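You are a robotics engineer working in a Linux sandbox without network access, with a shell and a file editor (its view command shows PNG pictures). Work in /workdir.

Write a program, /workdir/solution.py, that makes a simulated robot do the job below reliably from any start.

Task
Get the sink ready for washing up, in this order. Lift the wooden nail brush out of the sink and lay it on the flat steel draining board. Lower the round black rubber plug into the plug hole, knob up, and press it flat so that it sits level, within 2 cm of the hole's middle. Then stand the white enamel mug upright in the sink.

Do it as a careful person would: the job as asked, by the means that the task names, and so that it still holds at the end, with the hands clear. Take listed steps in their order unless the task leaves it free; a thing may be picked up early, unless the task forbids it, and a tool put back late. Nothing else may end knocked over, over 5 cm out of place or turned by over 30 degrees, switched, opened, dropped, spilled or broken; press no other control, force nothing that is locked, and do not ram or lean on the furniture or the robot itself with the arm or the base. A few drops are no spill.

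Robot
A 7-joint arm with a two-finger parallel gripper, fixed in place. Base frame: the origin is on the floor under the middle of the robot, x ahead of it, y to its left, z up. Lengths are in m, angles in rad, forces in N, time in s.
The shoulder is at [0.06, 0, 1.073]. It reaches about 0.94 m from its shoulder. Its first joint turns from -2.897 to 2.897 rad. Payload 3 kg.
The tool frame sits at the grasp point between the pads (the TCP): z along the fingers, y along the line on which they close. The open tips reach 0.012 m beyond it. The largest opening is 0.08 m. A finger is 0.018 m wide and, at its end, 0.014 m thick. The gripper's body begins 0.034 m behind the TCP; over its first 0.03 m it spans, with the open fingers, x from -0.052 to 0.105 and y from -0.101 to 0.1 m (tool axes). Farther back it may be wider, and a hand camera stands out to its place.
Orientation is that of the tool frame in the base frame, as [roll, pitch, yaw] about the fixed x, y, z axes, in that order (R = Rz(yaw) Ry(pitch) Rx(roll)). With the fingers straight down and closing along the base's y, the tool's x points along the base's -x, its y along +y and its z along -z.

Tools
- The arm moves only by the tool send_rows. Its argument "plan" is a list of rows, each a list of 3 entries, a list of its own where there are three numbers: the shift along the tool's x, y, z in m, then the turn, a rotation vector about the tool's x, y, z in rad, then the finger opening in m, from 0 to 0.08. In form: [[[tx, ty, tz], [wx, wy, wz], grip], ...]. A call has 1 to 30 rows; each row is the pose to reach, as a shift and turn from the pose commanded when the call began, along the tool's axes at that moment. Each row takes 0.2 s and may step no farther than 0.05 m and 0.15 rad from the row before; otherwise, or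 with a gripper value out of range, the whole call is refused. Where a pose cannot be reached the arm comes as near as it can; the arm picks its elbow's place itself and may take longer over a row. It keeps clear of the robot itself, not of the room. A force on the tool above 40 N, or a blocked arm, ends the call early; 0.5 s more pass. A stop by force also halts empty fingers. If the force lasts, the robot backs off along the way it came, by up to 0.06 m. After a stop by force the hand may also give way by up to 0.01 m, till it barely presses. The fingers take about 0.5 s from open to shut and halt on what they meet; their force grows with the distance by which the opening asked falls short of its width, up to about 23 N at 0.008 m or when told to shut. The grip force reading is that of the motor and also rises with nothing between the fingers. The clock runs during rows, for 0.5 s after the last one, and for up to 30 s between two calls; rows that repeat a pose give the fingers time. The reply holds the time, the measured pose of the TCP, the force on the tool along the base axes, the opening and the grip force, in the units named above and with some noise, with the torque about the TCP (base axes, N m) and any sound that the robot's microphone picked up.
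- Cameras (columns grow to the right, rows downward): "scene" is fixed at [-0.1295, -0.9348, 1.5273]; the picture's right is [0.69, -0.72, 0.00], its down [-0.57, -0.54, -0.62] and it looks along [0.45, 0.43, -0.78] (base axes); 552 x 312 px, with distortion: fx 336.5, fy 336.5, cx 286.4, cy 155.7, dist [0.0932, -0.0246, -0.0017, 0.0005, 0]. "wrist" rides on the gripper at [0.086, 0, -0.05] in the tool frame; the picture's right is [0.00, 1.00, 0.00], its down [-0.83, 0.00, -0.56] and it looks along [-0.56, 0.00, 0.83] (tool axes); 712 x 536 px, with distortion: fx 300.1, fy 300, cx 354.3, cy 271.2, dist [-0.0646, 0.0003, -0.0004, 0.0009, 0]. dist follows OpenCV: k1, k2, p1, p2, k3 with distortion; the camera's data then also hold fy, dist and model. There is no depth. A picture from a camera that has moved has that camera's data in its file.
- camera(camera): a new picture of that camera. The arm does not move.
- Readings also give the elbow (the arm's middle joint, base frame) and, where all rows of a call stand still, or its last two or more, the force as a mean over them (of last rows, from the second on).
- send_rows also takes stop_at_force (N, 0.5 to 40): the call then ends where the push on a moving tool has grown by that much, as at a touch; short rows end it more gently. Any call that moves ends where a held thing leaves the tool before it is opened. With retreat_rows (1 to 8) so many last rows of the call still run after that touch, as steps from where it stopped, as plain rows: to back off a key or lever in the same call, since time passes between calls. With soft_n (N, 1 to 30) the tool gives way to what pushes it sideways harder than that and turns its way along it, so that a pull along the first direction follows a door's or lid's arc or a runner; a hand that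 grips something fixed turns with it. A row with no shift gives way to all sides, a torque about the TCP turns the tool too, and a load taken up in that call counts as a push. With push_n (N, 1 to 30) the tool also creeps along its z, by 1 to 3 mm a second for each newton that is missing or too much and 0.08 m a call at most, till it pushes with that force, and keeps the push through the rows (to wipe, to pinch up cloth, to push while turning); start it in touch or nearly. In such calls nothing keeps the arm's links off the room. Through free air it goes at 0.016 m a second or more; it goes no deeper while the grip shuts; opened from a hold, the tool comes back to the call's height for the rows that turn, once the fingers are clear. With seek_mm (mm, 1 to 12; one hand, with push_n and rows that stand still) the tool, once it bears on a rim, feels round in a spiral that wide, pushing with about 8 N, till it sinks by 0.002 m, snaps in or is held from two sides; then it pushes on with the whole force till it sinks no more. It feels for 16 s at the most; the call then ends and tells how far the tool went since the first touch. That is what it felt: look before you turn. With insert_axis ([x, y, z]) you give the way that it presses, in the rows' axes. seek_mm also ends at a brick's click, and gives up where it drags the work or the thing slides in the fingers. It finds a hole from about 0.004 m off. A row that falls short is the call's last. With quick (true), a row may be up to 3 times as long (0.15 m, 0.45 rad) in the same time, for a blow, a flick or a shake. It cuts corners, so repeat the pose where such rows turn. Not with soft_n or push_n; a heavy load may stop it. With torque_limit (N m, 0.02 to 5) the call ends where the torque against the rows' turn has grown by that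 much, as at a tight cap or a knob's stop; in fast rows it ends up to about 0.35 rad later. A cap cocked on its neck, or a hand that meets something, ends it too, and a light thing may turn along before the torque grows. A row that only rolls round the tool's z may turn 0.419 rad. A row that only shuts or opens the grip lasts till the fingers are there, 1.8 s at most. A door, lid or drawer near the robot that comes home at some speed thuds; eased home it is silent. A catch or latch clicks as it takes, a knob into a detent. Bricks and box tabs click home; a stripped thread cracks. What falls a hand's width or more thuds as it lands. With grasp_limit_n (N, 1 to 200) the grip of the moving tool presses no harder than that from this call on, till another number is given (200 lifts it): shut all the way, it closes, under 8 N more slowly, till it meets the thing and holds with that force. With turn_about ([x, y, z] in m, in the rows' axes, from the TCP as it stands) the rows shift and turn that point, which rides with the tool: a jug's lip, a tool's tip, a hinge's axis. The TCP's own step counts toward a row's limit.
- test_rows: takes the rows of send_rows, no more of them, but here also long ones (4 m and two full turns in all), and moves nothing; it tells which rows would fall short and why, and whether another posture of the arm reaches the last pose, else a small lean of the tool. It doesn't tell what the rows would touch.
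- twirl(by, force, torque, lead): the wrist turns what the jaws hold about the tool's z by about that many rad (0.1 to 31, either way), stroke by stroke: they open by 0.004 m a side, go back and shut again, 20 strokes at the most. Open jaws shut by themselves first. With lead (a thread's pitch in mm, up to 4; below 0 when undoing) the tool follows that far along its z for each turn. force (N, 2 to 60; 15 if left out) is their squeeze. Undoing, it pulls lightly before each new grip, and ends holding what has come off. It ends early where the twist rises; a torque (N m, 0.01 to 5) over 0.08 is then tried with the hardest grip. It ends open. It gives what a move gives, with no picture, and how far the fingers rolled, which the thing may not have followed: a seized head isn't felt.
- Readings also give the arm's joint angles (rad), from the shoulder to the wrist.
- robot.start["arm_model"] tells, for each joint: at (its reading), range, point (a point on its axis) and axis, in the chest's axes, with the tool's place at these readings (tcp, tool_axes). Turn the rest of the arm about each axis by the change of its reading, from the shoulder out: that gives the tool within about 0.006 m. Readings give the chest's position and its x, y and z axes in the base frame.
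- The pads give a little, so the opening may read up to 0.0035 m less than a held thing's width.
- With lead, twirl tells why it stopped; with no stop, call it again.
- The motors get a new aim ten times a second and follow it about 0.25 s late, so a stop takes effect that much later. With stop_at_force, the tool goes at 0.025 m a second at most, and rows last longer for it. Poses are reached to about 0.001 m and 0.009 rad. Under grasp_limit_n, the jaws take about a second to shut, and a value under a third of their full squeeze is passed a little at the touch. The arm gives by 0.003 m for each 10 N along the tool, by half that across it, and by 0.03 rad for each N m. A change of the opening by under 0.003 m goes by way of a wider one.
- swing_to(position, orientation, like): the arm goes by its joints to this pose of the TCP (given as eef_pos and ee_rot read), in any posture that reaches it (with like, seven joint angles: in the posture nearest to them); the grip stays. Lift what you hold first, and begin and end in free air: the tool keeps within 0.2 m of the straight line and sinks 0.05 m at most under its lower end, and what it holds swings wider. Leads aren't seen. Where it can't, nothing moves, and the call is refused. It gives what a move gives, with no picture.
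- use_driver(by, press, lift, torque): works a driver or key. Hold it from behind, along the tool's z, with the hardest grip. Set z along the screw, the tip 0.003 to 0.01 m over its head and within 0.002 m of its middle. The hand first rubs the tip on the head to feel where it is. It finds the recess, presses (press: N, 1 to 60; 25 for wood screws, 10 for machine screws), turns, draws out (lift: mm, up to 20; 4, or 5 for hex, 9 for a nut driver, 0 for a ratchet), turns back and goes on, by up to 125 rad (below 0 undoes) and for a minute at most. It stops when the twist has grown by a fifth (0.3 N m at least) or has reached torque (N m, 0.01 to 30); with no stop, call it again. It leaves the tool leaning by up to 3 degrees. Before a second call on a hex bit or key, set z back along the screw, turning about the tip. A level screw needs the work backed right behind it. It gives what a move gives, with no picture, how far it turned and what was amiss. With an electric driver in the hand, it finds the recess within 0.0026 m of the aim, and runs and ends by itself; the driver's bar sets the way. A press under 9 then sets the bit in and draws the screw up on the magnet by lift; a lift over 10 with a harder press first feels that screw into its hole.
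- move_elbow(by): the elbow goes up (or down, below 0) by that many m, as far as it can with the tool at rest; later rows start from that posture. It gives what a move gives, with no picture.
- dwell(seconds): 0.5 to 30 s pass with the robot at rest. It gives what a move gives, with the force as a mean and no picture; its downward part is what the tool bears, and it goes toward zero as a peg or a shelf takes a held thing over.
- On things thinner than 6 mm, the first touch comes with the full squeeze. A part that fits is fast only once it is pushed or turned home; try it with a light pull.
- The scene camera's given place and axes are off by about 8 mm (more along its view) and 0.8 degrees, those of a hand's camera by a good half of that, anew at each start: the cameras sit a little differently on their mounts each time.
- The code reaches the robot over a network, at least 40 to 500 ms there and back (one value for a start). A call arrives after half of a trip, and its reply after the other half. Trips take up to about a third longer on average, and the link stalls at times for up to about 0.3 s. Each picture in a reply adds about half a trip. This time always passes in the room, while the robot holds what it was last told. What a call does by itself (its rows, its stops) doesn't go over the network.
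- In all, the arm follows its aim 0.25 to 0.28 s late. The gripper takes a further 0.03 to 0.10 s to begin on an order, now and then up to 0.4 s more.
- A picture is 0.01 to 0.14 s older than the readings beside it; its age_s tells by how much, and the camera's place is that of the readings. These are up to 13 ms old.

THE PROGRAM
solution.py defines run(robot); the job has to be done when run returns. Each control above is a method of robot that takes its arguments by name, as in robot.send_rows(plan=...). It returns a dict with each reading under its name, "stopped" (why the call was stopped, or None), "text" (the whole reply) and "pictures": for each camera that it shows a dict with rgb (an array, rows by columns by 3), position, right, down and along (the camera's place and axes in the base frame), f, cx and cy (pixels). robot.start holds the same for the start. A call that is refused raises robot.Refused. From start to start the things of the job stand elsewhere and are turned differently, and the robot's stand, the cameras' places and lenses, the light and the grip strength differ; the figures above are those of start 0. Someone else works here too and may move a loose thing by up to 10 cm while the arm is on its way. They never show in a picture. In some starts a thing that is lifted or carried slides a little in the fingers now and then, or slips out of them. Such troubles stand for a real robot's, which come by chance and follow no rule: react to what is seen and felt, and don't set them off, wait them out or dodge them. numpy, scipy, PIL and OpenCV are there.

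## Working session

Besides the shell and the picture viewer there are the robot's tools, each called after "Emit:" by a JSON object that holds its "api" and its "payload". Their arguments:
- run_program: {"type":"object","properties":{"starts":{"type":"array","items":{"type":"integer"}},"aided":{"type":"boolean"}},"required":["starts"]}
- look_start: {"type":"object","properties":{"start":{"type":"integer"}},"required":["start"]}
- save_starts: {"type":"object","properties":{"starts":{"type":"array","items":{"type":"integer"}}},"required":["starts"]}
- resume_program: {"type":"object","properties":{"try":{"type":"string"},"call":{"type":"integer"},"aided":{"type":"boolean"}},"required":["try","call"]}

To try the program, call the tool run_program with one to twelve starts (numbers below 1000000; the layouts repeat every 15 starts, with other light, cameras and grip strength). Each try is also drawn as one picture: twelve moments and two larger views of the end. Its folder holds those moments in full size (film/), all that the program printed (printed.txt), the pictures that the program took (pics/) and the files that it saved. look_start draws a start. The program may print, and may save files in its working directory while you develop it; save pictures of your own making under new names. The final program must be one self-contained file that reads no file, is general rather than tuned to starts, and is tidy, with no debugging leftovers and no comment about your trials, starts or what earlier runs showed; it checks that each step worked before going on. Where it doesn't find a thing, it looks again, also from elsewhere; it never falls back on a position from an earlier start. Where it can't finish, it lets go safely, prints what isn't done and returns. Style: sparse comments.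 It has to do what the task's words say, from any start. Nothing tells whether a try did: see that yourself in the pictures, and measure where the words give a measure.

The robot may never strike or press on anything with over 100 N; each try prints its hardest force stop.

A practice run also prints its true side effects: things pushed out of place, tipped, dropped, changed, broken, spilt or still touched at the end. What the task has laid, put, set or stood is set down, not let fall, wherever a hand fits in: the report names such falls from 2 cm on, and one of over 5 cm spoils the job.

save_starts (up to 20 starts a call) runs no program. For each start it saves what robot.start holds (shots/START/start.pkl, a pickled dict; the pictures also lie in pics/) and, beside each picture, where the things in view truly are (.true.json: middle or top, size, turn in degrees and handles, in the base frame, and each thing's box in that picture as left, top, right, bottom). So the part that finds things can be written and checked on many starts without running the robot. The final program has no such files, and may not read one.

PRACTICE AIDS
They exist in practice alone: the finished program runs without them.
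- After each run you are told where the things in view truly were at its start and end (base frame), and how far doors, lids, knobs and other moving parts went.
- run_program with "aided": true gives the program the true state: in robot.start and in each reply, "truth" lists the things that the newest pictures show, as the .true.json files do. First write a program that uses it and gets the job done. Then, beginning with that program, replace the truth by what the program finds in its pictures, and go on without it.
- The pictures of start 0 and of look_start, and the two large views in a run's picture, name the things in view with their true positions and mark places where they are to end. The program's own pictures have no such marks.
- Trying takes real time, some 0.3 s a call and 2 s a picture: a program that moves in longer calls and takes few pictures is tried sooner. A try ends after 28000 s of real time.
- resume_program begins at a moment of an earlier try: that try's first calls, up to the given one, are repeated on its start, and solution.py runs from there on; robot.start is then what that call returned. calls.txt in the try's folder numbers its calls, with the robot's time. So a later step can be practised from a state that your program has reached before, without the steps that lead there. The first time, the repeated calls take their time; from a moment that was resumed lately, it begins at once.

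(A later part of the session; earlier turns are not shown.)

View /tmp/m.png

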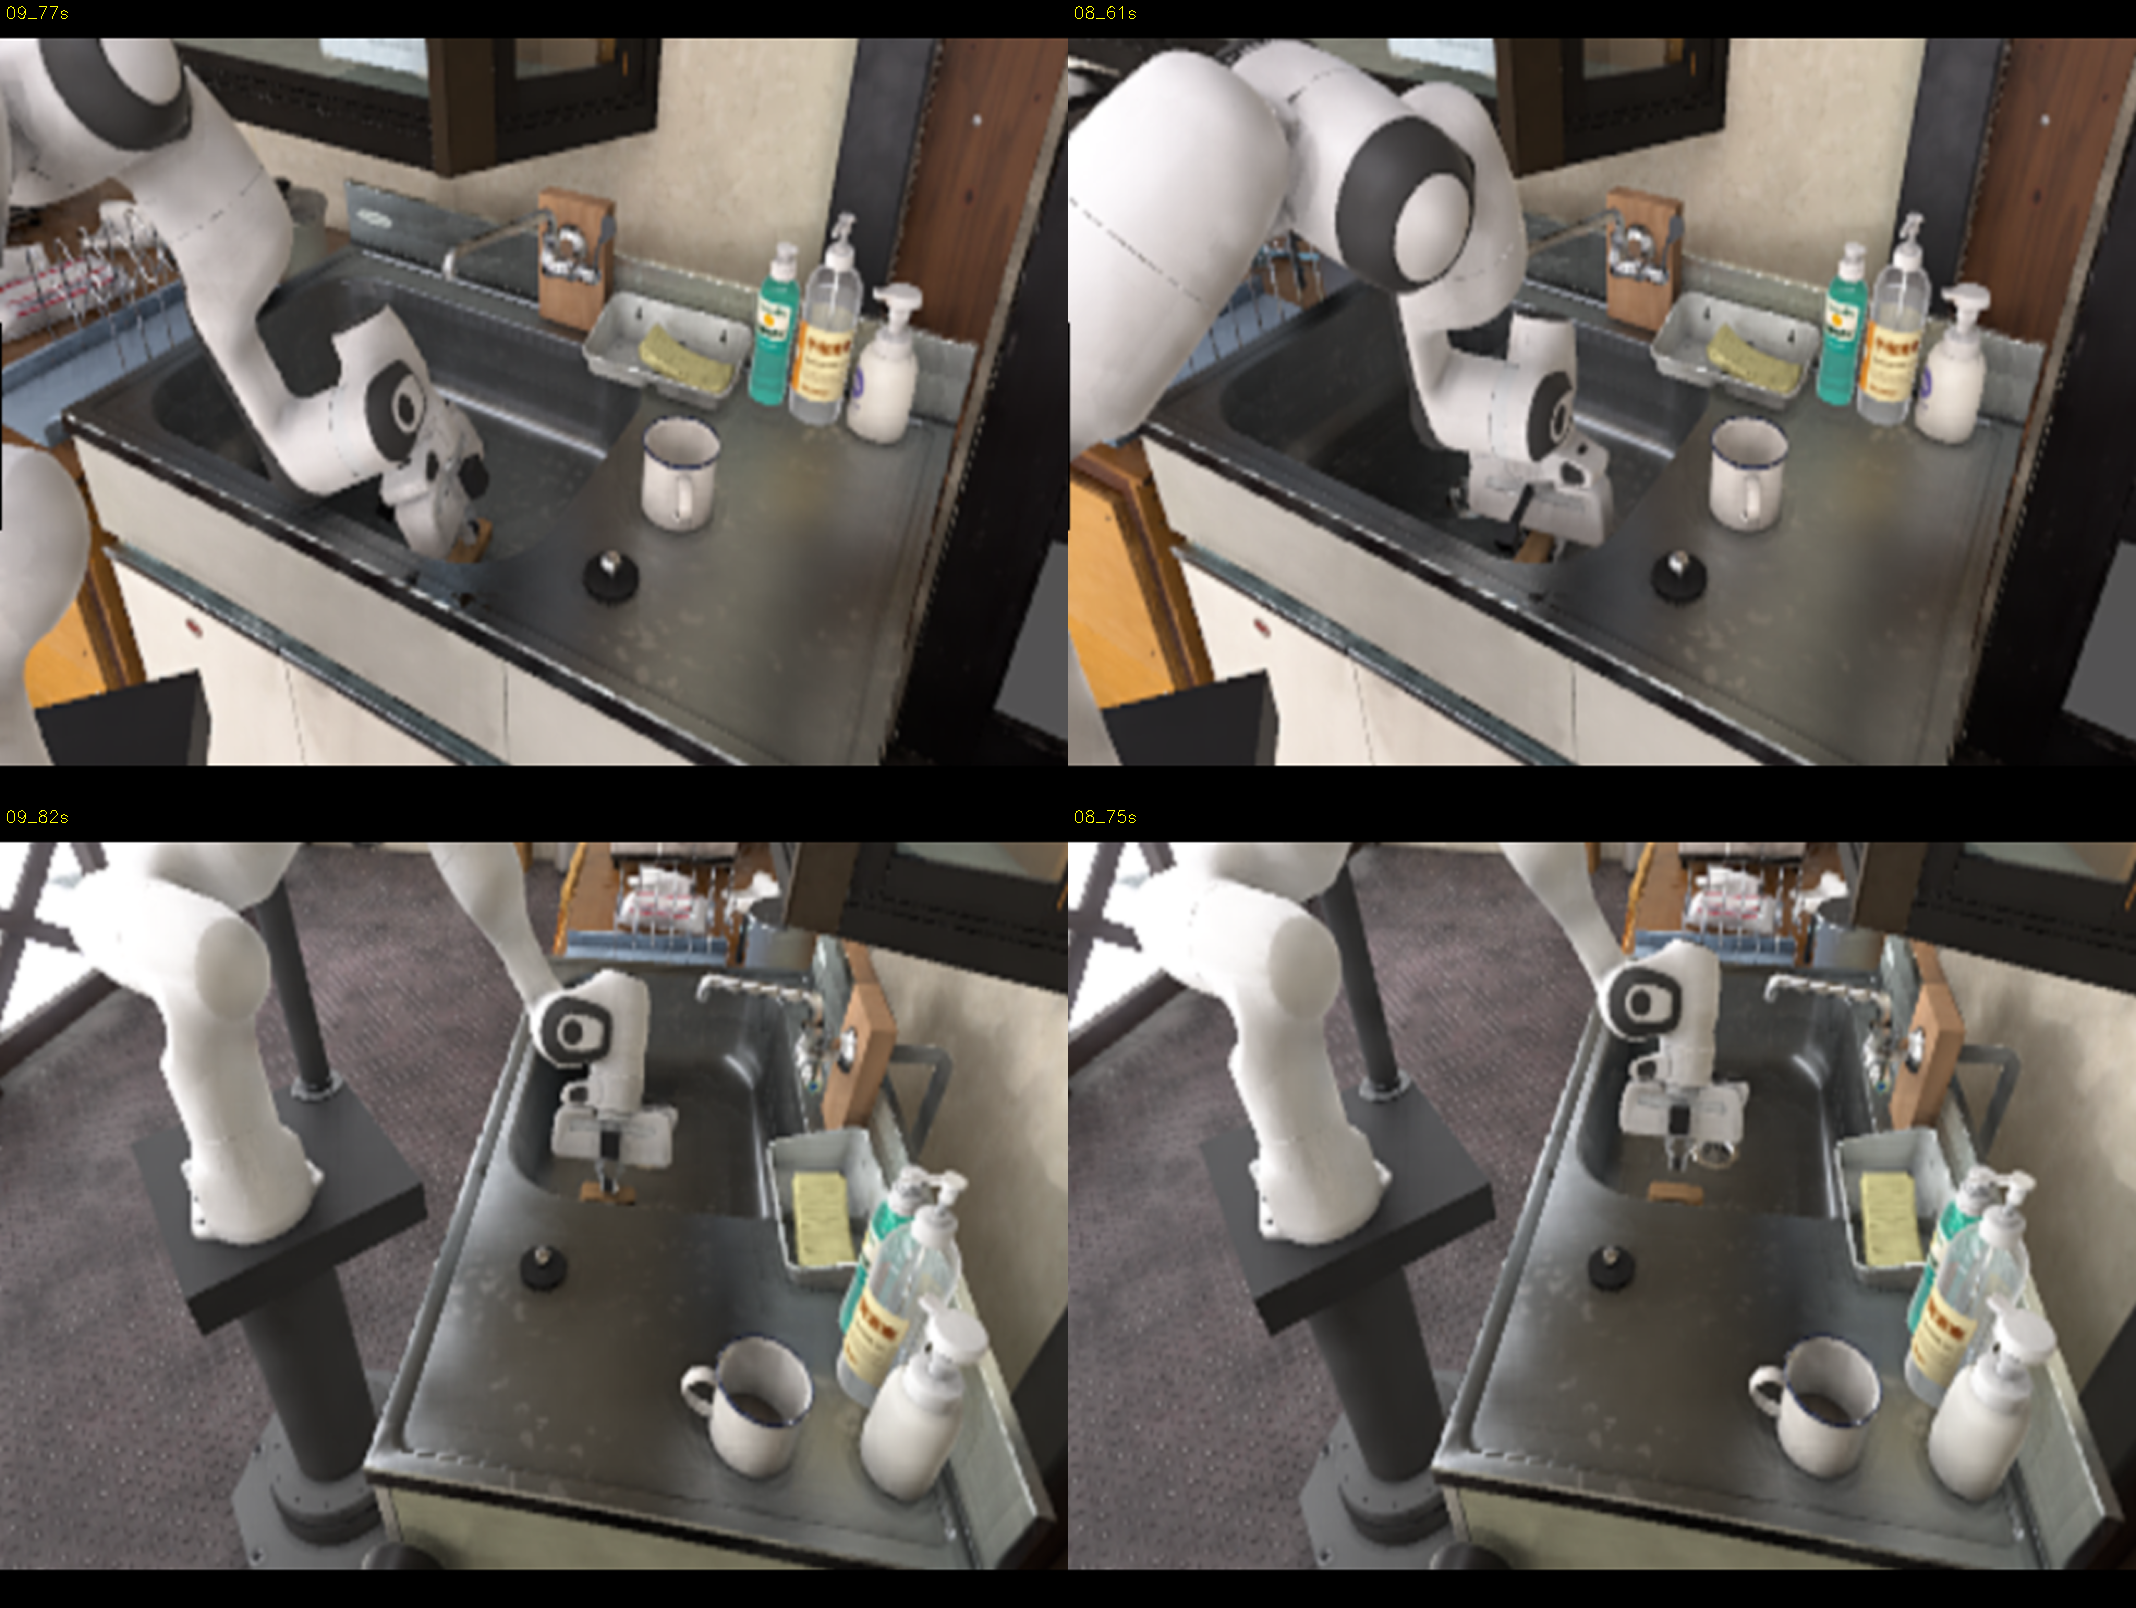

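```bash
cd /workdir && wc -l dev/main.py && sed -n 1,420p dev/main.py
```

```text
1151 dev/main.py
"""Ready the sink: brush onto the draining board, plug into the plug hole, mug into the basin.

The sink is found in the pictures first; all further work is in its frame: the origin under the
basin's middle, u towards the draining board, v towards the wall, z up from the room's floor.
A thing's pose is (u, v, z of its foot, yaw). The hand's is (u, v, z, heading, pitch, roll), the
heading being the way its camera faces.
"""
import heapq
import itertools
from contextlib import suppress

import cv2
import numpy as np
from scipy.ndimage import map_coordinates
from scipy.optimize import least_squares
from scipy.spatial.transform import Rotation

PI = np.pi
UP = np.array([0.0, 0.0, 1.0])
RISE = np.array([0.0, 0.0, 1.0, 0.0, 0.0, 0.0])
TOOL_DOWN = np.diag([-1.0, 1.0, -1.0])
OPEN = 0.08

COUNTER_Z, FLOOR_Z = 0.794, 0.640
HOLE = np.array([0.0, -0.012, 0.632])
BOARD = ((0.32, 0.68), (-0.26, 0.17), COUNTER_Z)
BASIN = ((-0.28, 0.28), (-0.19, 0.17), FLOOR_Z)
BOARD_FLAT = ((0.346, 0.656), (-0.232, 0.118))
BASIN_FLAT = ((-0.24, 0.24), (-0.15, 0.14))

# Upright solids: u, v, yaw, half length, half width, corner radius, foot, top.
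FITTINGS = [
    (0.095, 0.124, 1.067, 0.095, 0.012, 0.012, 0.924, 0.978),   # spout
    (0.133, 0.290, 0.0, 0.058, 0.046, 0.0, 0.79, 0.965),        # tap block
    (0.175, 0.215, 0.0, 0.075, 0.040, 0.02, 0.88, 0.99),        # tap and lever
    (0.313, 0.218, 0.0, 0.112, 0.064, 0.01, 0.79, 0.86),        # sponge tray
    (0.545, 0.240, 0.0, 0.125, 0.040, 0.04, 0.79, 1.04),        # bottles
    (-0.21, 0.360, 0.0, 0.200, 0.200, 0.0, 0.985, 2.0),         # window
    (0.000, 0.360, 1.067, 0.190, 0.035, 0.0, 0.985, 2.0),       # its open sash
    (0.150, 0.500, 0.0, 0.900, 0.205, 0.0, 0.0, 2.0),           # wall
    (-0.60, 0.050, 0.0, 0.235, 0.300, 0.0, 0.0, 1.0),           # dish rack
]

# Hue, its spread and least saturation.
WOOD, SPONGE, TEAL = (30, 9, 0.33), (57, 9, 0.25), (168, 12, 0.4)

DISC_HEIGHT, DISC_TOP, DISC_FOOT = 0.0064, 0.0298, 0.0293
KNOB_HEIGHT, KNOB_RADIUS = 0.0252, 0.0095
RIM_HEIGHT, RIM_RADIUS = 0.0785, 0.0432
TIPS_ON_DISC = 0.0205
PAD_CORNER = np.array([0.01, 0.0086, -0.0052])


class Mishap(Exception):
    """A step went wrong and may be tried again."""


class Cramped(Mishap):
    """There is no room for the hand."""


class Stuck(Exception):
    """The job cannot go on."""


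# ---------------------------------------------------------------- geometry

def turn(angle):
    return Rotation.from_euler('z', angle).as_matrix()


def unit(v):
    return v / np.linalg.norm(v, axis=-1, keepdims=True)


def bearing(v):
    return np.arctan2(v[1], v[0])


def spokes(angles):
    return np.stack([np.cos(angles), np.sin(angles), np.zeros_like(angles)], -1)


def circle(n):
    return spokes(np.arange(n) * 2 * PI / n)


def apart(a, b):
    return np.linalg.norm(a[..., :2] - b[..., :2], axis=-1)


def combinations(*values):
    return np.array(list(itertools.product(*values)), float)


def both_ways(*values):
    return (0, *values, *np.negative(values))


def hand_pose(u, v, z, heading=90, pitch=0):
    return np.array([u, v, z, np.radians(heading), np.radians(pitch), 0.0])


def tool_axes(pose):
    return Rotation.from_euler('ZYX', pose[..., 3:]).as_matrix() @ TOOL_DOWN


def over(pose, height):
    """The pose raised by height, and by more where the hand leans towards its camera, to keep the view wide."""
    return pose + (height + 0.08 * np.maximum(-pose[..., 4:5], 0)) * RISE


def outline_distance(du, dv, length, width, corner):
    a, b = np.abs(du) - length + corner, np.abs(dv) - width + corner
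    return np.hypot(np.maximum(a, 0), np.maximum(b, 0)) + np.minimum(np.maximum(a, b), 0) - corner


def area_at(place):
    return BASIN if place[0] < BOARD[0][0] else BOARD


def around(place, reach):
    return (place[0] - reach, place[0] + reach), (place[1] - reach, place[1] + reach), place[2]


def solid_distance(points, solid):
    u, v, yaw, length, width, corner, foot, top = solid
    local = (points - (u, v, 0)) @ turn(yaw)
    side = outline_distance(local[..., 0], local[..., 1], length, width, corner)
    height = np.maximum(foot - local[..., 2], local[..., 2] - top)
    return np.hypot(np.maximum(side, 0), np.maximum(height, 0)) + np.minimum(np.maximum(side, height), 0)


def sink_distance(points):
    """Level faces count 8 mm lower than they are, since their height is known so well."""
    u, v, z = np.moveaxis(points, -1, 0)
    flare = np.interp(z, (FLOOR_Z, FLOOR_Z + 0.03, COUNTER_Z), (0, 0.022, 0.036))
    wall = outline_distance(u, v + 0.01, 0.275 + flare, 0.176 + flare, 0.08 + flare)
    return np.maximum(z - COUNTER_Z + 0.008, np.minimum(-wall, z - FLOOR_Z + 0.008))


def within(points, area, margin=0.0):
    return all(np.all((points[..., i] > area[i][0] + margin) & (points[..., i] < area[i][1] - margin)) for i in (0, 1))


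def hand_balls(opening):
    """The fingers (the first twelve), palm, camera and wrist as balls: x, y, z in the tool's axes, and radius."""
    fingers = [(x, side * (opening / 2 + y), z, 0) for x in (-0.009, 0.009) for side in (-1, 1)
               for y, z in ((0, 0.013), (0.014, 0.013), (0.02, -0.012))]
    palm = combinations((-0.033, 0.033), np.linspace(-0.101, 0.101, 9), (-0.034, -0.067, -0.1), (0,))
    ends = combinations((0,), (-0.101, 0.101), (-0.034, -0.067, -0.1), (0,))
    camera = combinations((-0.052, 0.07, 0.105), (-0.025, 0.025), (-0.034, -0.07), (0,))
    wrist = [(0, 0, z, 0.054) for z in np.arange(-0.13, -0.28, -0.028)] + [(0, -0.06, -0.13, 0.035)]
    return np.vstack([fingers, palm, ends, camera, wrist])


def strides(a, b):
    """The way between two hand poses in m, a turn counted by how far it carries the palm's ends."""
    return np.linalg.norm((b - a) * (1, 1, 1, 0.12, 0.2, 0.2), axis=-1)


# ---------------------------------------------------------------- pictures

def blur(image, sigma):
    return cv2.GaussianBlur(image, (0, 0), sigma)


def disc(radius):
    return cv2.getStructuringElement(cv2.MORPH_ELLIPSE, (2 * radius + 1,) * 2)


def hue_match(rgb, hue, spread, saturation, shade=0.12):
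    h, s, v = cv2.split(cv2.cvtColor(blur(rgb, 0.8) / 255, cv2.COLOR_RGB2HSV))
    return (np.clip(2 - np.abs(h - hue) / spread, 0, 1) * np.clip((s - saturation) / 0.1, 0, 1)
            * np.clip((v - shade) / (0.8 * shade), 0, 1))


def soft(x, knee):
    """Squash into -1..1; what is not seen counts as nothing."""
    return np.nan_to_num(x / (np.abs(x) + knee))


def average(values, weights):
    return (values * weights).sum(-1) / np.maximum(weights.sum(-1), 1)


def climb(score, pose, steps, halvings=5):
    moves = combinations(*[(0, -s, s) if s else (0,) for s in steps])
    for _ in range(halvings):
        for _ in range(8):
            values = score(pose + moves)
            pose = pose + moves[values.argmax()]
            if values.argmax() == 0:
                break
        moves = moves / 2
    return pose, values.max()


class View:
    """A picture, with its camera's pose in the frame that axes and origin give."""

    def __init__(self, picture, axes=np.eye(3), origin=np.zeros(3)):
        self.rgb = np.asarray(picture['rgb'], np.float32)
        self.log = np.log(self.rgb + 8)
        self.grey = blur(self.log.mean(2), 0.7)
        self.blue = blur(self.log[..., 2] - self.log[..., 0], 0.8)
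        self.wood = hue_match(self.rgb, *WOOD, shade=0.06)
        self.tufts = np.clip(np.sqrt(blur((self.grey - blur(self.grey, 2)) ** 2, 2)) / 0.04 - 0.7, 0, 1)
        self.focal = np.array([picture['f'], picture.get('fy', picture['f'])])
        self.centre = np.array([picture['cx'], picture['cy']])
        self.dist = np.array(picture.get('dist', np.zeros(5)), float)
        self.given = (axes.T @ (np.array(picture['position']) - origin),
                      axes.T @ np.array([picture[k] for k in ('right', 'down', 'along')]).T)
        self.eye, self.axes = self.given

    def mounted(self, mount):
        """Correct the given pose by a shift and a turn in the camera's axes."""
        eye, axes = self.given
        self.eye, self.axes = eye + axes @ mount[:3], axes @ Rotation.from_rotvec(mount[3:]).as_matrix()
        return self

    def without_hand(self, pose, opening):
        mask, axes = np.zeros(self.grey.shape, np.uint8), tool_axes(pose)
        for side in (-1, 1):
            finger = [(x, side * (opening / 2 - 0.003 + y), z) for x in (-0.012, 0.013)
                      for y, z in ((0, 0.015), (0.021, 0.015), (0, -0.03), (0.033, -0.03))]
            corners = self.project(pose[:3] + np.array(finger) @ axes.T, limit=9)
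            cv2.fillConvexPoly(mask, cv2.convexHull(np.int32(corners)), 1)
        mask[int(self.project(pose[:3] - 0.03 * axes[:, 2])[1]):] = 1
        for image in (self.grey, self.blue, self.wood, self.tufts):
            image[cv2.dilate(mask, disc(8)) > 0] = np.nan
        return self

    def project(self, points, limit=None):
        d = (points - self.eye) @ self.axes
        depth = np.maximum(d[..., 2], 1e-3)
        x, y = d[..., 0] / depth, d[..., 1] / depth
        k1, k2, p1, p2, k3 = self.dist
        r2 = x * x + y * y
        gain = 1 + r2 * (k1 + r2 * (k2 + r2 * k3))
        lens = np.stack([x * gain + 2 * p1 * x * y + p2 * (r2 + 2 * x * x),
                         y * gain + 2 * p2 * x * y + p1 * (r2 + 2 * y * y)], -1)
        valid = r2 < (limit or 1.7 * np.sum((self.centre / self.focal) ** 2))
        return np.where(valid[..., None], lens * self.focal + self.centre, -1e3)

    def sample(self, image, points):
        pixels = self.project(points)
        return map_coordinates(image, [pixels[..., 1], pixels[..., 0]], order=1, cval=np.nan)

    def step(self, image, points, outward):
        return self.sample(image, points + outward) - self.sample(image, points - outward)

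    def passes(self, points, centres):
        """How near the lines of sight to the points pass by the centres."""
        return np.linalg.norm(np.cross(centres - self.eye, unit(points - self.eye)), axis=-1)

    def from_above(self, image, middle, half, cell):
        """The image drawn on a level square round middle, and which of its cells are seen."""
        line = np.arange(-round(half / cell), round(half / cell) + 1) * cell
        pixels = self.project(np.stack(np.meshgrid(line, line, 0.0), -1)[:, :, 0] + middle).astype(np.float32)
        drawn = cv2.remap(image, pixels, None, cv2.INTER_LINEAR)
        seen = np.all((pixels > 1) & (pixels < np.array(image.shape[1::-1]) - 2), -1)
        return np.nan_to_num(drawn), seen & np.isfinite(np.atleast_3d(drawn)[..., 0])


# ---------------------------------------------------------------- finding the sink

def sink_edges():
    """Points on the counter's outline and the basin's rim, with the angles of their normals."""
    rows = [(u, -0.272, PI / 2) for u in np.arange(-0.35, 0.7, 0.03)]
    rows += [(u, v, 0) for u in (-0.36, 0.69) for v in np.arange(-0.25, 0.2, 0.03)]
    rows += [(u, -0.222, PI / 2) for u in np.arange(-0.2, 0.21, 0.03)]
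    rows += [(u, 0.205, PI / 2) for u in np.arange(-0.2, 0.15, 0.03)]
    rows += [(u, v, 0) for u in (-0.315, 0.312) for v in np.arange(-0.11, 0.13, 0.015)]
    for u, v, first in ((0.2, -0.11, -PI / 2), (-0.2, -0.11, PI), (-0.2, 0.09, PI / 2)):
        rows += [(u + 0.113 * np.cos(a), v + 0.113 * np.sin(a), a) for a in first + np.linspace(0.15, 1.42, 10)]
    return np.array(rows)


def match_sink(views):
    """Yaw and origin of a sink that faces the robot, and how far that match leads all others."""
    half, cell = 1.6, 0.005
    marks = [(WOOD, (0.0, 0.0, 0.67)), (WOOD, (0.133, 0.25, 0.87)),
             (SPONGE, (0.32, 0.215, 0.84)), (TEAL, (0.46, 0.23, 0.92))]
    grain, colours = 0, [0] * len(marks)
    for view in views:
        image, seen = view.from_above(blur(view.log, 0.7), UP * COUNTER_Z, half, cell)
        slope = cv2.Sobel(image, -1, 1, 0) + 1j * cv2.Sobel(image, -1, 0, 1)
        way = (slope ** 2).mean(2) / (blur((abs(slope) ** 2).mean(2), 2.5) + 0.1) * cv2.erode(np.uint8(seen), disc(2))
        grain = grain + blur(way.real, 1.5) + 1j * blur(way.imag, 1.5)
        for i, (hue, place) in enumerate(marks):
            match, seen = view.from_above(hue_match(view.rgb, *hue), UP * place[2], half, cell)
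            match = blur(match * seen, 2)
            colours[i] += blur(cv2.dilate(np.clip(2 * match - 3 * blur(match, 16), 0, 1), disc(3)), 2)

    yaws = np.radians(np.arange(-180, 180, 1.5))
    offsets = combinations(np.arange(-0.75, 0.4, 0.015), np.arange(0.35, 1.0, 0.015))

    def read(layer, yaw, points):
        own, shift = [np.rint(np.dot(p, turn(yaw)[:2, :2].T) / cell).astype(int) @ (1, len(layer)) for p in (points, offsets)]
        return layer.take(layer.size // 2 + np.add.outer(shift, own), mode='clip')

    edges = sink_edges()
    scores = np.array([(read(grain, yaw, edges[:, :2]) @ np.exp(-2j * (edges[:, 2] + yaw))).real / len(edges)
                       + 0.15 * sum(read(layer, yaw, place[:2]) for layer, (_, place) in zip(colours, marks))
                       for yaw in yaws])
    k, i = np.unravel_index(scores.argmax(), scores.shape)
    others = (np.cos(yaws - yaws[k]) < np.cos(0.15))[:, None] | (apart(offsets, offsets[i]) > 0.1)
    return yaws[k], turn(yaws[k]) @ np.r_[offsets[i], 0], scores[k, i] - scores[others].max()


def front_skew(view):
    """The angle by which the lines along the counter's front differ from the u axis."""
    def sharpness(angle):
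        band = combinations(np.arange(-0.32, -0.18, 0.001), np.arange(-0.2, 0.62, 0.004), (COUNTER_Z,))[:, [1, 0, 2]]
        across = soft(view.step(view.grey, band @ turn(angle).T, (0, 0.001, 0)), 0.15)
        return np.sum(across.reshape(140, -1).mean(1) ** 2)

    return max(np.radians(np.arange(-6, 6.1, 0.2)), key=sharpness)


def find_strainer(view, guess, reach):
    """The middle of the twelve slots in the plug hole, and how clearly they show."""
    cell, radius = 0.0005, 0.026
    patch, seen = view.from_above(view.grey, guess, reach + radius, cell)
    seen = np.float32(seen)
    detail = (patch - blur(patch * seen, 6) / np.maximum(blur(seen, 6), 1e-3)) * seen
    detail /= np.sqrt(blur(detail ** 2, 6) + 0.02 ** 2)
    n = round(radius / cell)
    v, u = np.mgrid[-n:n + 1, -n:n + 1] * cell
    weight = np.clip((np.hypot(u, v) - 0.009) / 0.003, 0, 1) * np.clip((0.025 - np.hypot(u, v)) / 0.003, 0, 1)
    slots = np.float32(-weight * np.cos(12 * np.arctan2(v, u)) / weight.sum())
    match = cv2.matchTemplate(detail, slots, cv2.TM_CCORR)
    i, j = np.add(np.unravel_index(match[1:-1, 1:-1].argmax(), match[2:, 2:].shape), 1)
    shift = [(a - c) / min(2 * (a - 2 * b + c), -1e-9) for a, b, c in (match[i, j - 1:j + 2], match[i - 1:i + 2, j])]
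    return guess + cell * np.r_[np.clip(shift, -1, 1) + (j, i) - len(match) // 2, 0], match[i, j]


def find_pad(view, pose, opening, side):
    """The corner of a finger's black pad, the pixel at which it shows, and how clearly."""
    axes, steps = tool_axes(pose), np.linspace(0.002, 0.014, 8)[:, None]
    corner = pose[:3] + axes @ ((PAD_CORNER + (0, opening / 2, 0)) * (1, side, 1))
    edges = corner + np.stack([steps * axes[:, 2], -steps * axes[:, 0]])
    outward = np.stack([side * axes[:, 1], -axes[:, 2]])[:, None]

    def score(shifts, width):
        contrast = soft(view.step(view.grey, edges + (shifts @ view.axes.T)[:, None, None], width * outward), 0.7).mean(-1)
        return contrast.min(-1) + contrast.mean(-1)

    shifts = combinations(*[np.arange(-0.018, 0.018, 0.001)] * 2, (0,))
    shift, clarity = climb(lambda s: score(s, 0.0005), shifts[score(shifts, 0.0015).argmax()], (0.0005, 0.0005, 0))
    return corner, view.project(corner + view.axes @ shift), clarity


def calibrate(pads, strainers, guess):
    """The hole's place and the hand camera's mount that best explain all sightings of the pads and the strainer."""
    def errors(q):
        hole, mount = guess + np.r_[q[:2], 0], q[2:]
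        misses = [(view.mounted(mount).project(corner) - pixel) * 0.7 for view, corner, pixel in pads]
        misses += [(view.mounted(mount).project(hole) - pixel) * clarity / 0.2 for view, pixel, clarity in strainers]
        return np.concatenate(misses + [q / (0.1, 0.1, 0.004, 0.004, 0.007, 0.007, 0.007, 0.007)])

    fit = least_squares(errors, np.zeros(8), x_scale=0.001).x
    fit = least_squares(errors, fit, loss='soft_l1', f_scale=2, x_scale=0.001).x
    return guess + np.r_[fit[:2], 0], fit[2:]


# ---------------------------------------------------------------- finding the things

class Thing:
    """A loose thing. score() rates poses by the contrast across its edges, looking width to each side."""
    cell, yaws, hover = 0.004, (0.0,), 0.045

    def __init__(self, area):
        self.pose, self.area, self.ghosts = None, area, []

    def find(self, view, area):
        poses = combinations(np.arange(*area[0], self.cell), np.arange(*area[1], self.cell), area[2:], (0.0,))
        middles = poses[:, :3] + 0.02 * UP
        in_sight = sink_distance(np.linspace(middles, view.eye, 12)).min(0) > 0
        poses = poses[self.likely(view, middles) & in_sight & (unit(view.eye - middles)[:, 2] > 0.5)]
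        if not len(poses):
            return None, 0.0
        poses = (poses[:, None] + np.outer(self.yaws, (0, 0, 0, 1))).reshape(-1, 4)
        values, found = self.rating(view, poses, 0.75 * self.cell), []
        for _ in range(4):
            pose = poses[values.argmax()]
            values[apart(poses, pose) < 0.02] = -9
            width = np.clip(1.3 * np.linalg.norm(pose[:3] - view.eye) / view.focal[0], 0.0006, 0.0019)
            found.append(climb(lambda p: self.rating(view, p, width), pose, (0.002, 0.002, 0, 0.1 * (len(self.yaws) > 1))))
        return max(found, key=lambda f: f[1])

    def rating(self, view, poses, width):
        """The score, lowered at ghosts: places where a close look has shown nothing."""
        return self.score(view, poses, width) * 0.8 ** sum(apart(poses, ghost) < 0.03 for ghost in self.ghosts)

    def likely(self, view, points):
        return np.isfinite(view.sample(view.grey, points))

    def seen(self, view, pose):
        self.pose = pose

    def carried(self, place, turned):
        self.pose, self.area, self.ghosts = np.r_[place, self.pose[3] + turned], area_at(place), []

    def handles(self):
        return []

    def solids(self):
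        return [] if self.pose is None else self.body() + self.handles()

    def surface(self):
        """Points round its foot and its top."""
        ring = circle(12)
        return np.vstack([(ring if corner >= width else np.clip(2 * ring, -1, 1)) * (length, width, 0) @ turn(yaw).T + (u, v, z)
                          for u, v, yaw, length, width, corner, foot, top in self.solids() for z in (foot, top)])


class Brush(Thing):
    name, sure, opening, widths = 'brush', 0.55, 0.074, (0.028, 0.041)
```

```bash
cd /workdir && sed -n 420,800p dev/main.py
```

```text
    name, sure, opening, widths = 'brush', 0.55, 0.074, (0.028, 0.041)
    cell, yaws = 0.008, np.arange(0, PI, PI / 10)
    # Its wooden block with the bristles down, up or sideways: foot, top, half width, and the height to grip at.
    blocks = [(0.019, 0.031, 0.017, 0.023), (0.003, 0.014, 0.016, 0.017), (0.003, 0.033, 0.008, 0.02)]
    block = blocks[0]

    def body(self):
        u, v, z, yaw = self.pose
        return [(u, v, yaw, 0.048, 0.018, 0.005, z, z + 0.034)]

    def grasps(self):
        """Hand poses across its width, and what each costs."""
        flip, skew, pitch, roll, shift, rise = combinations(
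            (-PI, 0, PI, 2 * PI), both_ways(0.3, 0.6), both_ways(0.17, 0.33, 0.48), both_ways(0.17, 0.3),
            both_ways(0.015), (0, 0.004, 0.008)).T
        places = self.pose[:3] + np.outer(shift, spokes(self.pose[3])) + np.outer(self.block[3] + rise, UP)
        costs = 2 * abs(skew) + 1.2 * abs(pitch) + 2.5 * abs(roll) + 20 * abs(shift) + 30 * rise
        return np.c_[places, self.pose[3] + flip + skew, pitch, roll], costs

    def presses(self):
        """Hand poses with the shut fingers on its top, and what each costs."""
        heading, pitch, shift = combinations(np.radians(np.arange(-45, 270, 15)), both_ways(0.2, 0.4, 0.55), both_ways(0.025)).T
        places = self.pose[:3] + np.outer(shift, spokes(self.pose[3])) + 0.048 * UP
        return np.c_[places, heading, pitch, 0 * pitch], 2 * abs(pitch) + 10 * abs(shift)

    def likely(self, view, points):
        return (view.sample(view.wood, points[:, None] + 0.014 * circle(8) - 0.01 * UP) > 0.3).any(-1)

    def seen(self, view, pose):
        self.pose = pose
        self.block = max(self.blocks, key=lambda block: self.block_score(view, pose[None], 0.0015, block))

    def score(self, view, poses, width):
        return np.max([self.block_score(view, poses, width, block) for block in self.blocks], 0)

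    def block_score(self, view, poses, width, block):
        foot, top, half, _ = block
        outline = np.r_[combinations(np.linspace(-0.036, 0.036, 7), (-1, 1), (0,)),
                        combinations((-0.0465, 0.0465), np.linspace(-0.5, 0.5, 4), (0,))]
        normals = np.sign(outline) * (np.abs(outline) > (0.04, 0.9, 0))
        axes = Rotation.from_rotvec(poses[:, 3:] * UP).as_matrix().swapaxes(1, 2)
        rim, back = [poses[:, None, :3] + outline * scale @ axes for scale in ((1, half, 0), (0.7, 0.3 * half, 0))]
        out = normals @ axes
        near = ((view.eye - rim) * out).sum(-1) > 0

        def falls(image, height):
            return sum(np.nan_to_num(-view.step(image, rim + height * UP, w * out)) for w in (width, 0.006))

        edges = falls(view.wood, np.where(near, foot, top)[..., None])
        if block is self.blocks[1]:
            on_wood = np.clip(average(edges, near) - 0.3, 0, 1)[:, None]
            edges = np.maximum(edges, on_wood * falls(view.tufts, 0.028) * ~near)
            face = on_wood * view.sample(view.tufts, back + 0.03 * UP)
        else:
            face = view.sample(view.wood, back + (top + 0.002) * UP)
        return (0.35 * edges + 0.3 * np.nan_to_num(face)).mean(-1)


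class Plug(Thing):
    name, sure, opening, widths = 'plug', 0.55, 0.032, (0.0155, 0.022)

    def body(self):
        u, v, z, _ = self.pose
        return [(u, v, 0, 0.031, 0.031, 0.031, z, z + 0.007), (u, v, 0, 0.01, 0.01, 0.01, z, z + 0.027)]

    def grasps(self):
        """Hand poses on its knob, and what each costs."""
        heading, pitch = combinations(np.radians(np.arange(-45, 270, 15)), both_ways(0.17, 0.33)).T
        places = np.tile(self.pose[:3] + TIPS_ON_DISC * UP, (len(heading), 1))
        return np.c_[places, heading, pitch, 0 * pitch], 4 * abs(pitch)

    def find(self, view, area):
        pose, score = super().find(view, area)
        if area is BASIN and pose is not None and apart(pose, HOLE) < 0.03:
            return super().find(view, around(HOLE + 0.004 * UP, 0.035))
        return pose, score

    def score(self, view, poses, width):
        foot, out = poses[:, None, :3], circle(48 if width < 0.002 else 16)
        top, knob = foot + DISC_HEIGHT * UP + DISC_TOP * out, foot + KNOB_HEIGHT * UP
        facing, clear = (unit(view.eye - top) * out).sum(-1), view.passes(top, knob) > 0.013
        upper = soft(view.step(view.grey, top, width * out), 0.15)
        outline = np.where(facing > 0, soft(view.step(view.grey, foot + DISC_TOP * out, width * out), 0.15), upper)
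        edges = average(np.maximum(outline, -0.5 * outline) - 0.6 * upper * (facing * DISC_HEIGHT > 1.5 * width), clear)

        rubber = top - 0.007 * out
        shade, bare = view.sample(view.grey, rubber), clear & (view.passes(rubber, knob) > 0.014)
        level = average(np.nan_to_num(shade, nan=5), bare)[:, None]
        blotchy = average(np.nan_to_num(np.abs(shade - level), nan=0.2), bare)

        crown = soft(-view.step(view.grey, knob + KNOB_RADIUS * out, width * out), 0.4).mean(-1)
        gleam = np.maximum(*[view.sample(view.grey, knob + r * out) for r in (0.005, 0.0082)])
        lone = soft(gleam - np.maximum(view.sample(view.grey, knob + (0.012 + width) * out), level), 0.4)
        lone = np.sort(lone)[:, :len(out) * 3 // 4].mean(-1)
        return 0.7 * edges + 0.4 * crown + 0.6 * lone - 2 * np.minimum(blotchy, 0.4)

    def find_held(self, view, guess):
        """Fit a level disc to the arc that stands out before the fingers."""
        out = spokes(bearing(view.eye - guess) + np.linspace(-1.3, 1.3, 50))

        def score(feet, width):
            top = feet[:, None] + DISC_HEIGHT * UP + DISC_TOP * out
            side = np.clip((unit(view.eye - top) * out).sum(-1) * DISC_HEIGHT / width / 2 - 0.5, 0, 1)
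            outline = soft(view.step(view.grey, feet[:, None] + DISC_FOOT * out, width * out), 0.5)
            return (outline - side * soft(view.step(view.grey, top, width * out), 0.5)).mean(-1)

        foot, _ = climb(lambda p: score(p, 0.0012), guess, (0.002, 0.002, 0), 2)
        return climb(lambda p: score(p, 0.0005), foot, (0.0005, 0.0005, 0), 4)


class Mug(Thing):
    name, sure, opening, widths = 'mug', 0.26, 0.034, (0.0012, 0.009)
    hover = 0.055

    def body(self):
        u, v, z, _ = self.pose
        return [(u, v, 0, 0.044, 0.044, 0.044, z, z + 0.08)]

    def grasps(self):
        """Hand poses that pinch the rim, cheapest where there is surely no handle."""
        side, flip, pitch, rise = combinations(
            range(0, 72, 3), PI * np.arange(-2.5, 2), both_ways(0.17, 0.33, 0.48), (0, 0.004, 0.008)).T
        votes = np.max([np.roll(self.votes, k) for k in range(-5, 6)], 0)
        doubt = (votes - votes.min()) / (np.ptp(votes) + 1e-6)
        angle = side * 2 * PI / 72
        places = self.pose[:3] + 0.04 * spokes(angle) + np.outer(0.063 + rise, UP)
        return np.c_[places, angle + flip, pitch, 0 * pitch], doubt[side.astype(int)] + 2 * abs(pitch) + 40 * rise

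    def handles(self):
        """A solid for each place where the handle may be."""
        u, v, z, _ = self.pose
        maybe = (self.votes > self.votes.max() - 0.25).reshape(-1, 4).any(1)
        return [(u + du, v + dv, 0, 0.018, 0.018, 0.018, z + 0.02, z + 0.072)
                for du, dv, _ in 0.058 * circle(72).reshape(-1, 4, 3).mean(1)[maybe]]

    def likely(self, view, points):
        return np.isfinite(view.sample(view.grey, points[:, None] + 0.06 * UP + RIM_RADIUS * circle(8))).sum(-1) > 3

    def score(self, view, poses, width):
        out = circle(40 if width < 0.002 else 20)
        rim = poses[:, None, :3] + RIM_HEIGHT * UP + RIM_RADIUS * out
        band = np.mean([view.sample(view.blue, rim + k * width * out) for k in (-0.7, 0, 0.7)], 0)
        inner, outer = rim - (0.004 + width) * out, rim + (0.004 + width) * out
        bluer = band - np.maximum(view.sample(view.blue, inner), view.sample(view.blue, outer))
        darker = view.sample(view.grey, inner) - view.sample(view.grey, rim)
        return (soft(bluer, 0.15) + 0.5 * soft(darker, 0.4)).mean(-1)

    def seen(self, view, pose):
        """Directions in which a bow as white as the wall shows gain votes for the handle; bare ones lose."""
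        if self.pose is None or apart(pose, self.pose) > 0.01:
            self.votes = 0
        out = circle(72)[:, None]
        bow = np.array([(0.052, 0.066), (0.058, 0.067), (0.064, 0.065), (0.069, 0.06), (0.071, 0.053), (0.07, 0.046)])
        points = pose[:3] + bow[:, :1] * out + bow[:, 1:] * UP
        white = np.nanpercentile(view.sample(view.grey, pose[:3] + 0.07 * UP + 0.036 * circle(24)), 70)
        votes = soft(view.sample(view.grey, points) - white + 0.45, 0.2)
        axis = pose[:3] + np.linspace(0.01, RIM_HEIGHT, 8)[:, None] * UP
        level = view.eye + (points - view.eye)[..., None, :] * ((axis[:, 2] - view.eye[2]) / (points[..., 2:] - view.eye[2]))[..., None]
        self.votes = self.votes + (votes * (apart(level, axis).min(-1) > 0.046)).mean(-1)
        self.pose = pose

    def carried(self, place, turned):
        super().carried(place, 0)
        self.votes = np.roll(self.votes, round(turned / (2 * PI) * 72))


# ---------------------------------------------------------------- moving

class Arm:
    """Moves the hand clear of the sink, its fittings and the loose things."""

    def __init__(self, robot, things):
        self.robot, self.things, self.reply = robot, things, robot.start
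        self.axes, self.origin = np.eye(3), np.zeros(3)
        self.command = OPEN
        self.held, self.offset, self.taken, self.load = None, None, None, np.zeros((0, 4))
        self.shunned = []

    @property
    def shoulder(self):
        start = self.robot.start
        return self.axes.T @ (np.add(start['chest position'], start['arm_model']['point'][1]) - self.origin)

    @property
    def pose(self):
        place = self.axes.T @ (np.array(self.reply['eef_pos']) - self.origin)
        axes = self.axes.T @ Rotation.from_euler('xyz', self.reply['ee_rot']).as_matrix()
        heading, pitch, roll = Rotation.from_matrix(axes @ TOOL_DOWN).as_euler('ZYX')
        easiest = self.easiest_heading(place)
        return np.r_[place, easiest + (heading - easiest + PI) % (2 * PI) - PI, pitch, roll]

    def easiest_heading(self, places):
        """The heading at which the last joint is in the middle of its range."""
        return bearing((places - self.shoulder).T) - np.mean(self.robot.start['arm_model']['range'][6])

    def forearm_end(self, poses):
        """The last joint's crossing axis and the plate beside it, in the tool's axes; the elbow's swing is kept as it is."""
        poses = np.vstack([self.pose, poses])
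        outward = np.einsum('ni,nij->nj', poses[:, :3] - self.shoulder, tool_axes(poses))
        twist = np.arctan2(outward[:, 1], -outward[:, 0]) + 0.15 * poses[:, 3]
        twist = self.reply['joint angles'][6] + twist[1:] - twist[0]
        points = np.array([(0.088, 0, -0.207), (0.068, 0.08, -0.207), (0.108, 0.08, -0.207)])
        return points @ Rotation.from_rotvec(np.outer(twist, UP)).as_matrix()

    def clearance(self, poses, opening=None, target=None):
        """The least gap at each pose, the reach that is left included. The fingers may touch the target's body."""
        balls = np.vstack([hand_balls(self.reply['opening'] if opening is None else opening), self.load])
        local = np.concatenate([np.tile(balls[:, :3], (len(poses), 1, 1)), self.forearm_end(poses)], 1)
        points = poses[:, None, :3] + local @ tool_axes(poses).swapaxes(1, 2)
        gaps = sink_distance(points)
        low, high = points.min((0, 1)), points.max((0, 1))
        for solid in FITTINGS + [s for thing in self.things if thing is not self.held for s in thing.solids()]:
            if solid_distance((low + high) / 2, solid) < np.linalg.norm(high - low) / 2 + 0.08:
                first = 12 if target and solid in target.body() else 0
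                gaps[:, first:] = np.minimum(gaps[:, first:], solid_distance(points[:, first:], solid))
        reach = 0.712 - np.linalg.norm(points[:, -3] - self.shoulder, axis=1)
        return np.minimum((gaps - np.r_[balls[:, 3], [0.055] * 3]).min(1), reach)

    def choose(self, poses, costs, hover, opening=None, target=None):
        """The cheapest pose with room for the hand at it and above it, else the roomiest."""
        usable = np.abs(poses[:, 3] - self.easiest_heading(poses[:, :3])) < np.radians(140)
        costs = costs + 0.1 * np.abs(poses[:, 3] - PI / 2) + 0.05 * np.abs(poses[:, 3] - self.pose[3])
        costs = costs + 0.6 * sum(strides(poses * (1 - RISE), pose * (1 - RISE)) < 0.03 for pose in self.shunned)
        poses = poses[usable][np.argsort(costs[usable])]
        best, best_gap = None, 0.002
        for batch in np.array_split(poses, len(poses) // 100 + 1) if len(poses) else []:
            gaps = np.min([self.clearance(batch + k * RISE, opening, target) for k in (0.004, hover / 2)]
                          + [self.clearance(over(batch, hover))], 0)
            if gaps.max() > 0.0115:
                return batch[np.argmax(gaps > 0.0115)]
            if gaps.max() > best_gap + 0.001:
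                best, best_gap = batch[gaps.argmax()], gaps.max()
        if best is None:
            raise Cramped('there is no room for the hand')
        return best

    def route(self, goal, margin):
        """A* over a few waypoints that the two ends suggest; None if there is no way."""
        ends = np.array([self.pose, goal])
        end_gaps = self.clearance(ends)

        def roomy(poses):
            allowed = (end_gaps + 0.1 * strides(ends, poses[:, None])).min(1)
            return self.clearance(poses) > np.minimum(allowed, margin) - 0.002

        spots = [tuple(end[:2]) for end in ends] + [(end[0], v) for end in ends for v in (-0.06, -0.12)]
        if ends[:, 2].min() < COUNTER_Z:
            spots += [(-0.02, -0.06), (0.14, -0.07)]
        heights = [*ends[:, 2], 0.74, 0.86, 0.92, 0.98, 1.05]
        turns = [tuple(end[3:]) for end in ends] + [(PI / 2, 0, 0)]
        nodes = np.array([(*spot, z, *angles) for spot in spots for z in heights for angles in turns if z > ends[:, 2].min() - 0.01])
        nodes = nodes[np.unique(np.round(nodes / (0.02, 0.02, 0.02, 0.2, 0.1, 0.1)), axis=0, return_index=True)[1]]
        nodes = np.vstack([ends, nodes[roomy(nodes)]])
        left = strides(nodes, goal) + 0.06 * (np.arange(len(nodes)) != 1)
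        queue, done = [(0.0, 0.0, [0])], set()
        while queue:
            _, cost, path = heapq.heappop(queue)
            if path[-1] in done:
                continue
            if len(path) > 1:
                a, b = nodes[path[-2:]]
                if not roomy(np.linspace(a, b, int(strides(a, b) / 0.015) + 2)).all():
                    continue
            if path[-1] == 1:
                return nodes[path[1:]]
            done.add(path[-1])
            further = cost + strides(nodes, nodes[path[-1]]) + 0.06
            for k in set(range(len(nodes))) - done:
                heapq.heappush(queue, (further[k] + 1.3 * left[k], further[k], path + [k]))
        return None

    def send(self, rows, **options):
        """Returns whether a touch that was asked for ended the rows."""
        try:
            self.reply = self.robot.send_rows(plan=rows, **options)
        except self.robot.Refused as refusal:
            raise Mishap(f'a move was refused: {refusal}')
        stopped = self.reply['stopped'] or ''
        if self.held and ('left the tool' in stopped or self.reply['opening'] < self.held.widths[0]):
            lost = self.held
            self.let_go()
            lost.pose = None
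            raise Mishap(f'the {lost.name} slipped out of the fingers')
        if stopped and 'as was asked' not in stopped and 'left the tool' not in stopped:
            raise Mishap(stopped)
        return 'as was asked' in stopped

    def glide(self, goal, pace=0.028, guard=None, **options):
        """Go straight, pace m a row; with guard, stop at that force and return True."""
        start = self.pose
        count = int(max(np.linalg.norm(goal[:3] - start[:3]) / pace, np.linalg.norm(goal[3:] - start[3:]) / 0.085)) + 1
        if count > 28:
            return self.glide((start + goal) / 2, pace, guard) or self.glide(goal, pace, guard)
        share = np.arange(1, count + 1) / count
        if guard is None:
            share -= 0.38 * np.sin(2 * PI * share) / (2 * PI)
        poses, axes = start + np.outer(np.r_[share, 1], goal - start), tool_axes(start)
        rows = [[((pose[:3] - start[:3]) @ axes).tolist(), Rotation.from_matrix(axes.T @ tool_axes(pose)).as_rotvec().tolist(),
                 self.command] for pose in poses]
        touched = self.send(rows, **options) if guard is None else self.send(rows, stop_at_force=guard)
        if guard is None and strides(self.pose, goal) > 0.015:
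            self.shunned.append(goal)
            raise Mishap('the arm fell short of its aim')
        return touched

    def move(self, goal):
        if strides(self.pose, goal) < 0.003:
            return
        if self.clearance(goal[None])[0] < 0:
            raise Cramped('there is no room for the hand')
        path = self.route(goal, 0.025)
        if path is None:
            path = self.route(goal, 0.008)
        if path is None:
            raise Mishap('there is no clear way for the hand')
        for pose in path:
            self.glide(pose)

    def settle(self, goal):
        for _ in range(4):
            if strides(self.pose, goal) > 0.0005:
                self.glide(goal)

    def lift(self, height):
        self.glide(self.pose + height * RISE, pace=0.012)

    def touch_down(self, expected, force=3.5, pace=0.0015):
        """Lower till the hand bears on something; returns how far above the expected pose that is."""
        for _ in range(5):
            before = self.pose[2]
            touched = self.glide(expected - 0.008 * RISE, pace, force)
            above = self.pose[2] - expected[2]
            if not touched or above < 0.002 or before - self.pose[2] < 0.001:
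                break
        return above

    def grip(self, opening):
        self.command = opening
        self.send([[[0, 0, 0], [0, 0, 0], opening]] * 2)

    def hold(self, thing):
        """From now on the thing rides with the hand."""
        pose = self.pose
        points = (thing.surface() - pose[:3]) @ tool_axes(pose)
        self.held, self.load = thing, np.c_[points, np.zeros(len(points))]
        self.offset, self.taken = (thing.pose[:3] - pose[:3]) @ turn(pose[3]), pose

    def held_place(self):
        return self.pose[:3] + turn(self.pose[3]) @ self.offset

    def holding_at(self, place, heading):
        """The hand pose that brings the held thing to the place."""
        return np.r_[place - turn(heading) @ self.offset, heading, self.taken[4], 0.0]

    def let_go(self):
        thing = self.held
        thing.carried(self.held_place(), self.pose[3] - self.taken[3])
        self.held, self.load = None, np.zeros((0, 4))
        self.grip(thing.opening)


# ---------------------------------------------------------------- the job

SURVEY = hand_pose(0.2, -0.18, 1.08)
LOOKOUTS = {
    BOARD: [hand_pose(0.5, -0.15, 1.05), hand_pose(0.42, -0.06, 1.0, 30), hand_pose(0.56, -0.12, 1.0, 150),
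            hand_pose(0.48, -0.02, 1.0), hand_pose(0.56, -0.2, 0.96), hand_pose(0.4, -0.2, 0.96)],
    BASIN: [hand_pose(0.0, -0.11, 0.9), hand_pose(0.16, -0.12, 0.87), hand_pose(-0.14, -0.12, 0.87),
            hand_pose(-0.03, -0.06, 0.79, 180), hand_pose(0.1, -0.06, 0.79, 10), hand_pose(-0.1, -0.04, 0.79, 70)],
}
BESIDE_HOLE = np.array([0.09, -0.055, FLOOR_Z])


class Job:
    def __init__(self, robot):
        self.robot = robot
        self.brush, self.plug, self.mug = Brush(BASIN), Plug(BOARD), Mug(BOARD)
        self.arm = Arm(robot, [self.brush, self.plug, self.mug])
        self.pads, self.strainers, self.mount = [], [], np.zeros(6)
        self.steps = {'the brush is not laid on the draining board': self.lay_brush,
                      'the plug is not pressed into the plug hole': self.fit_plug,
```

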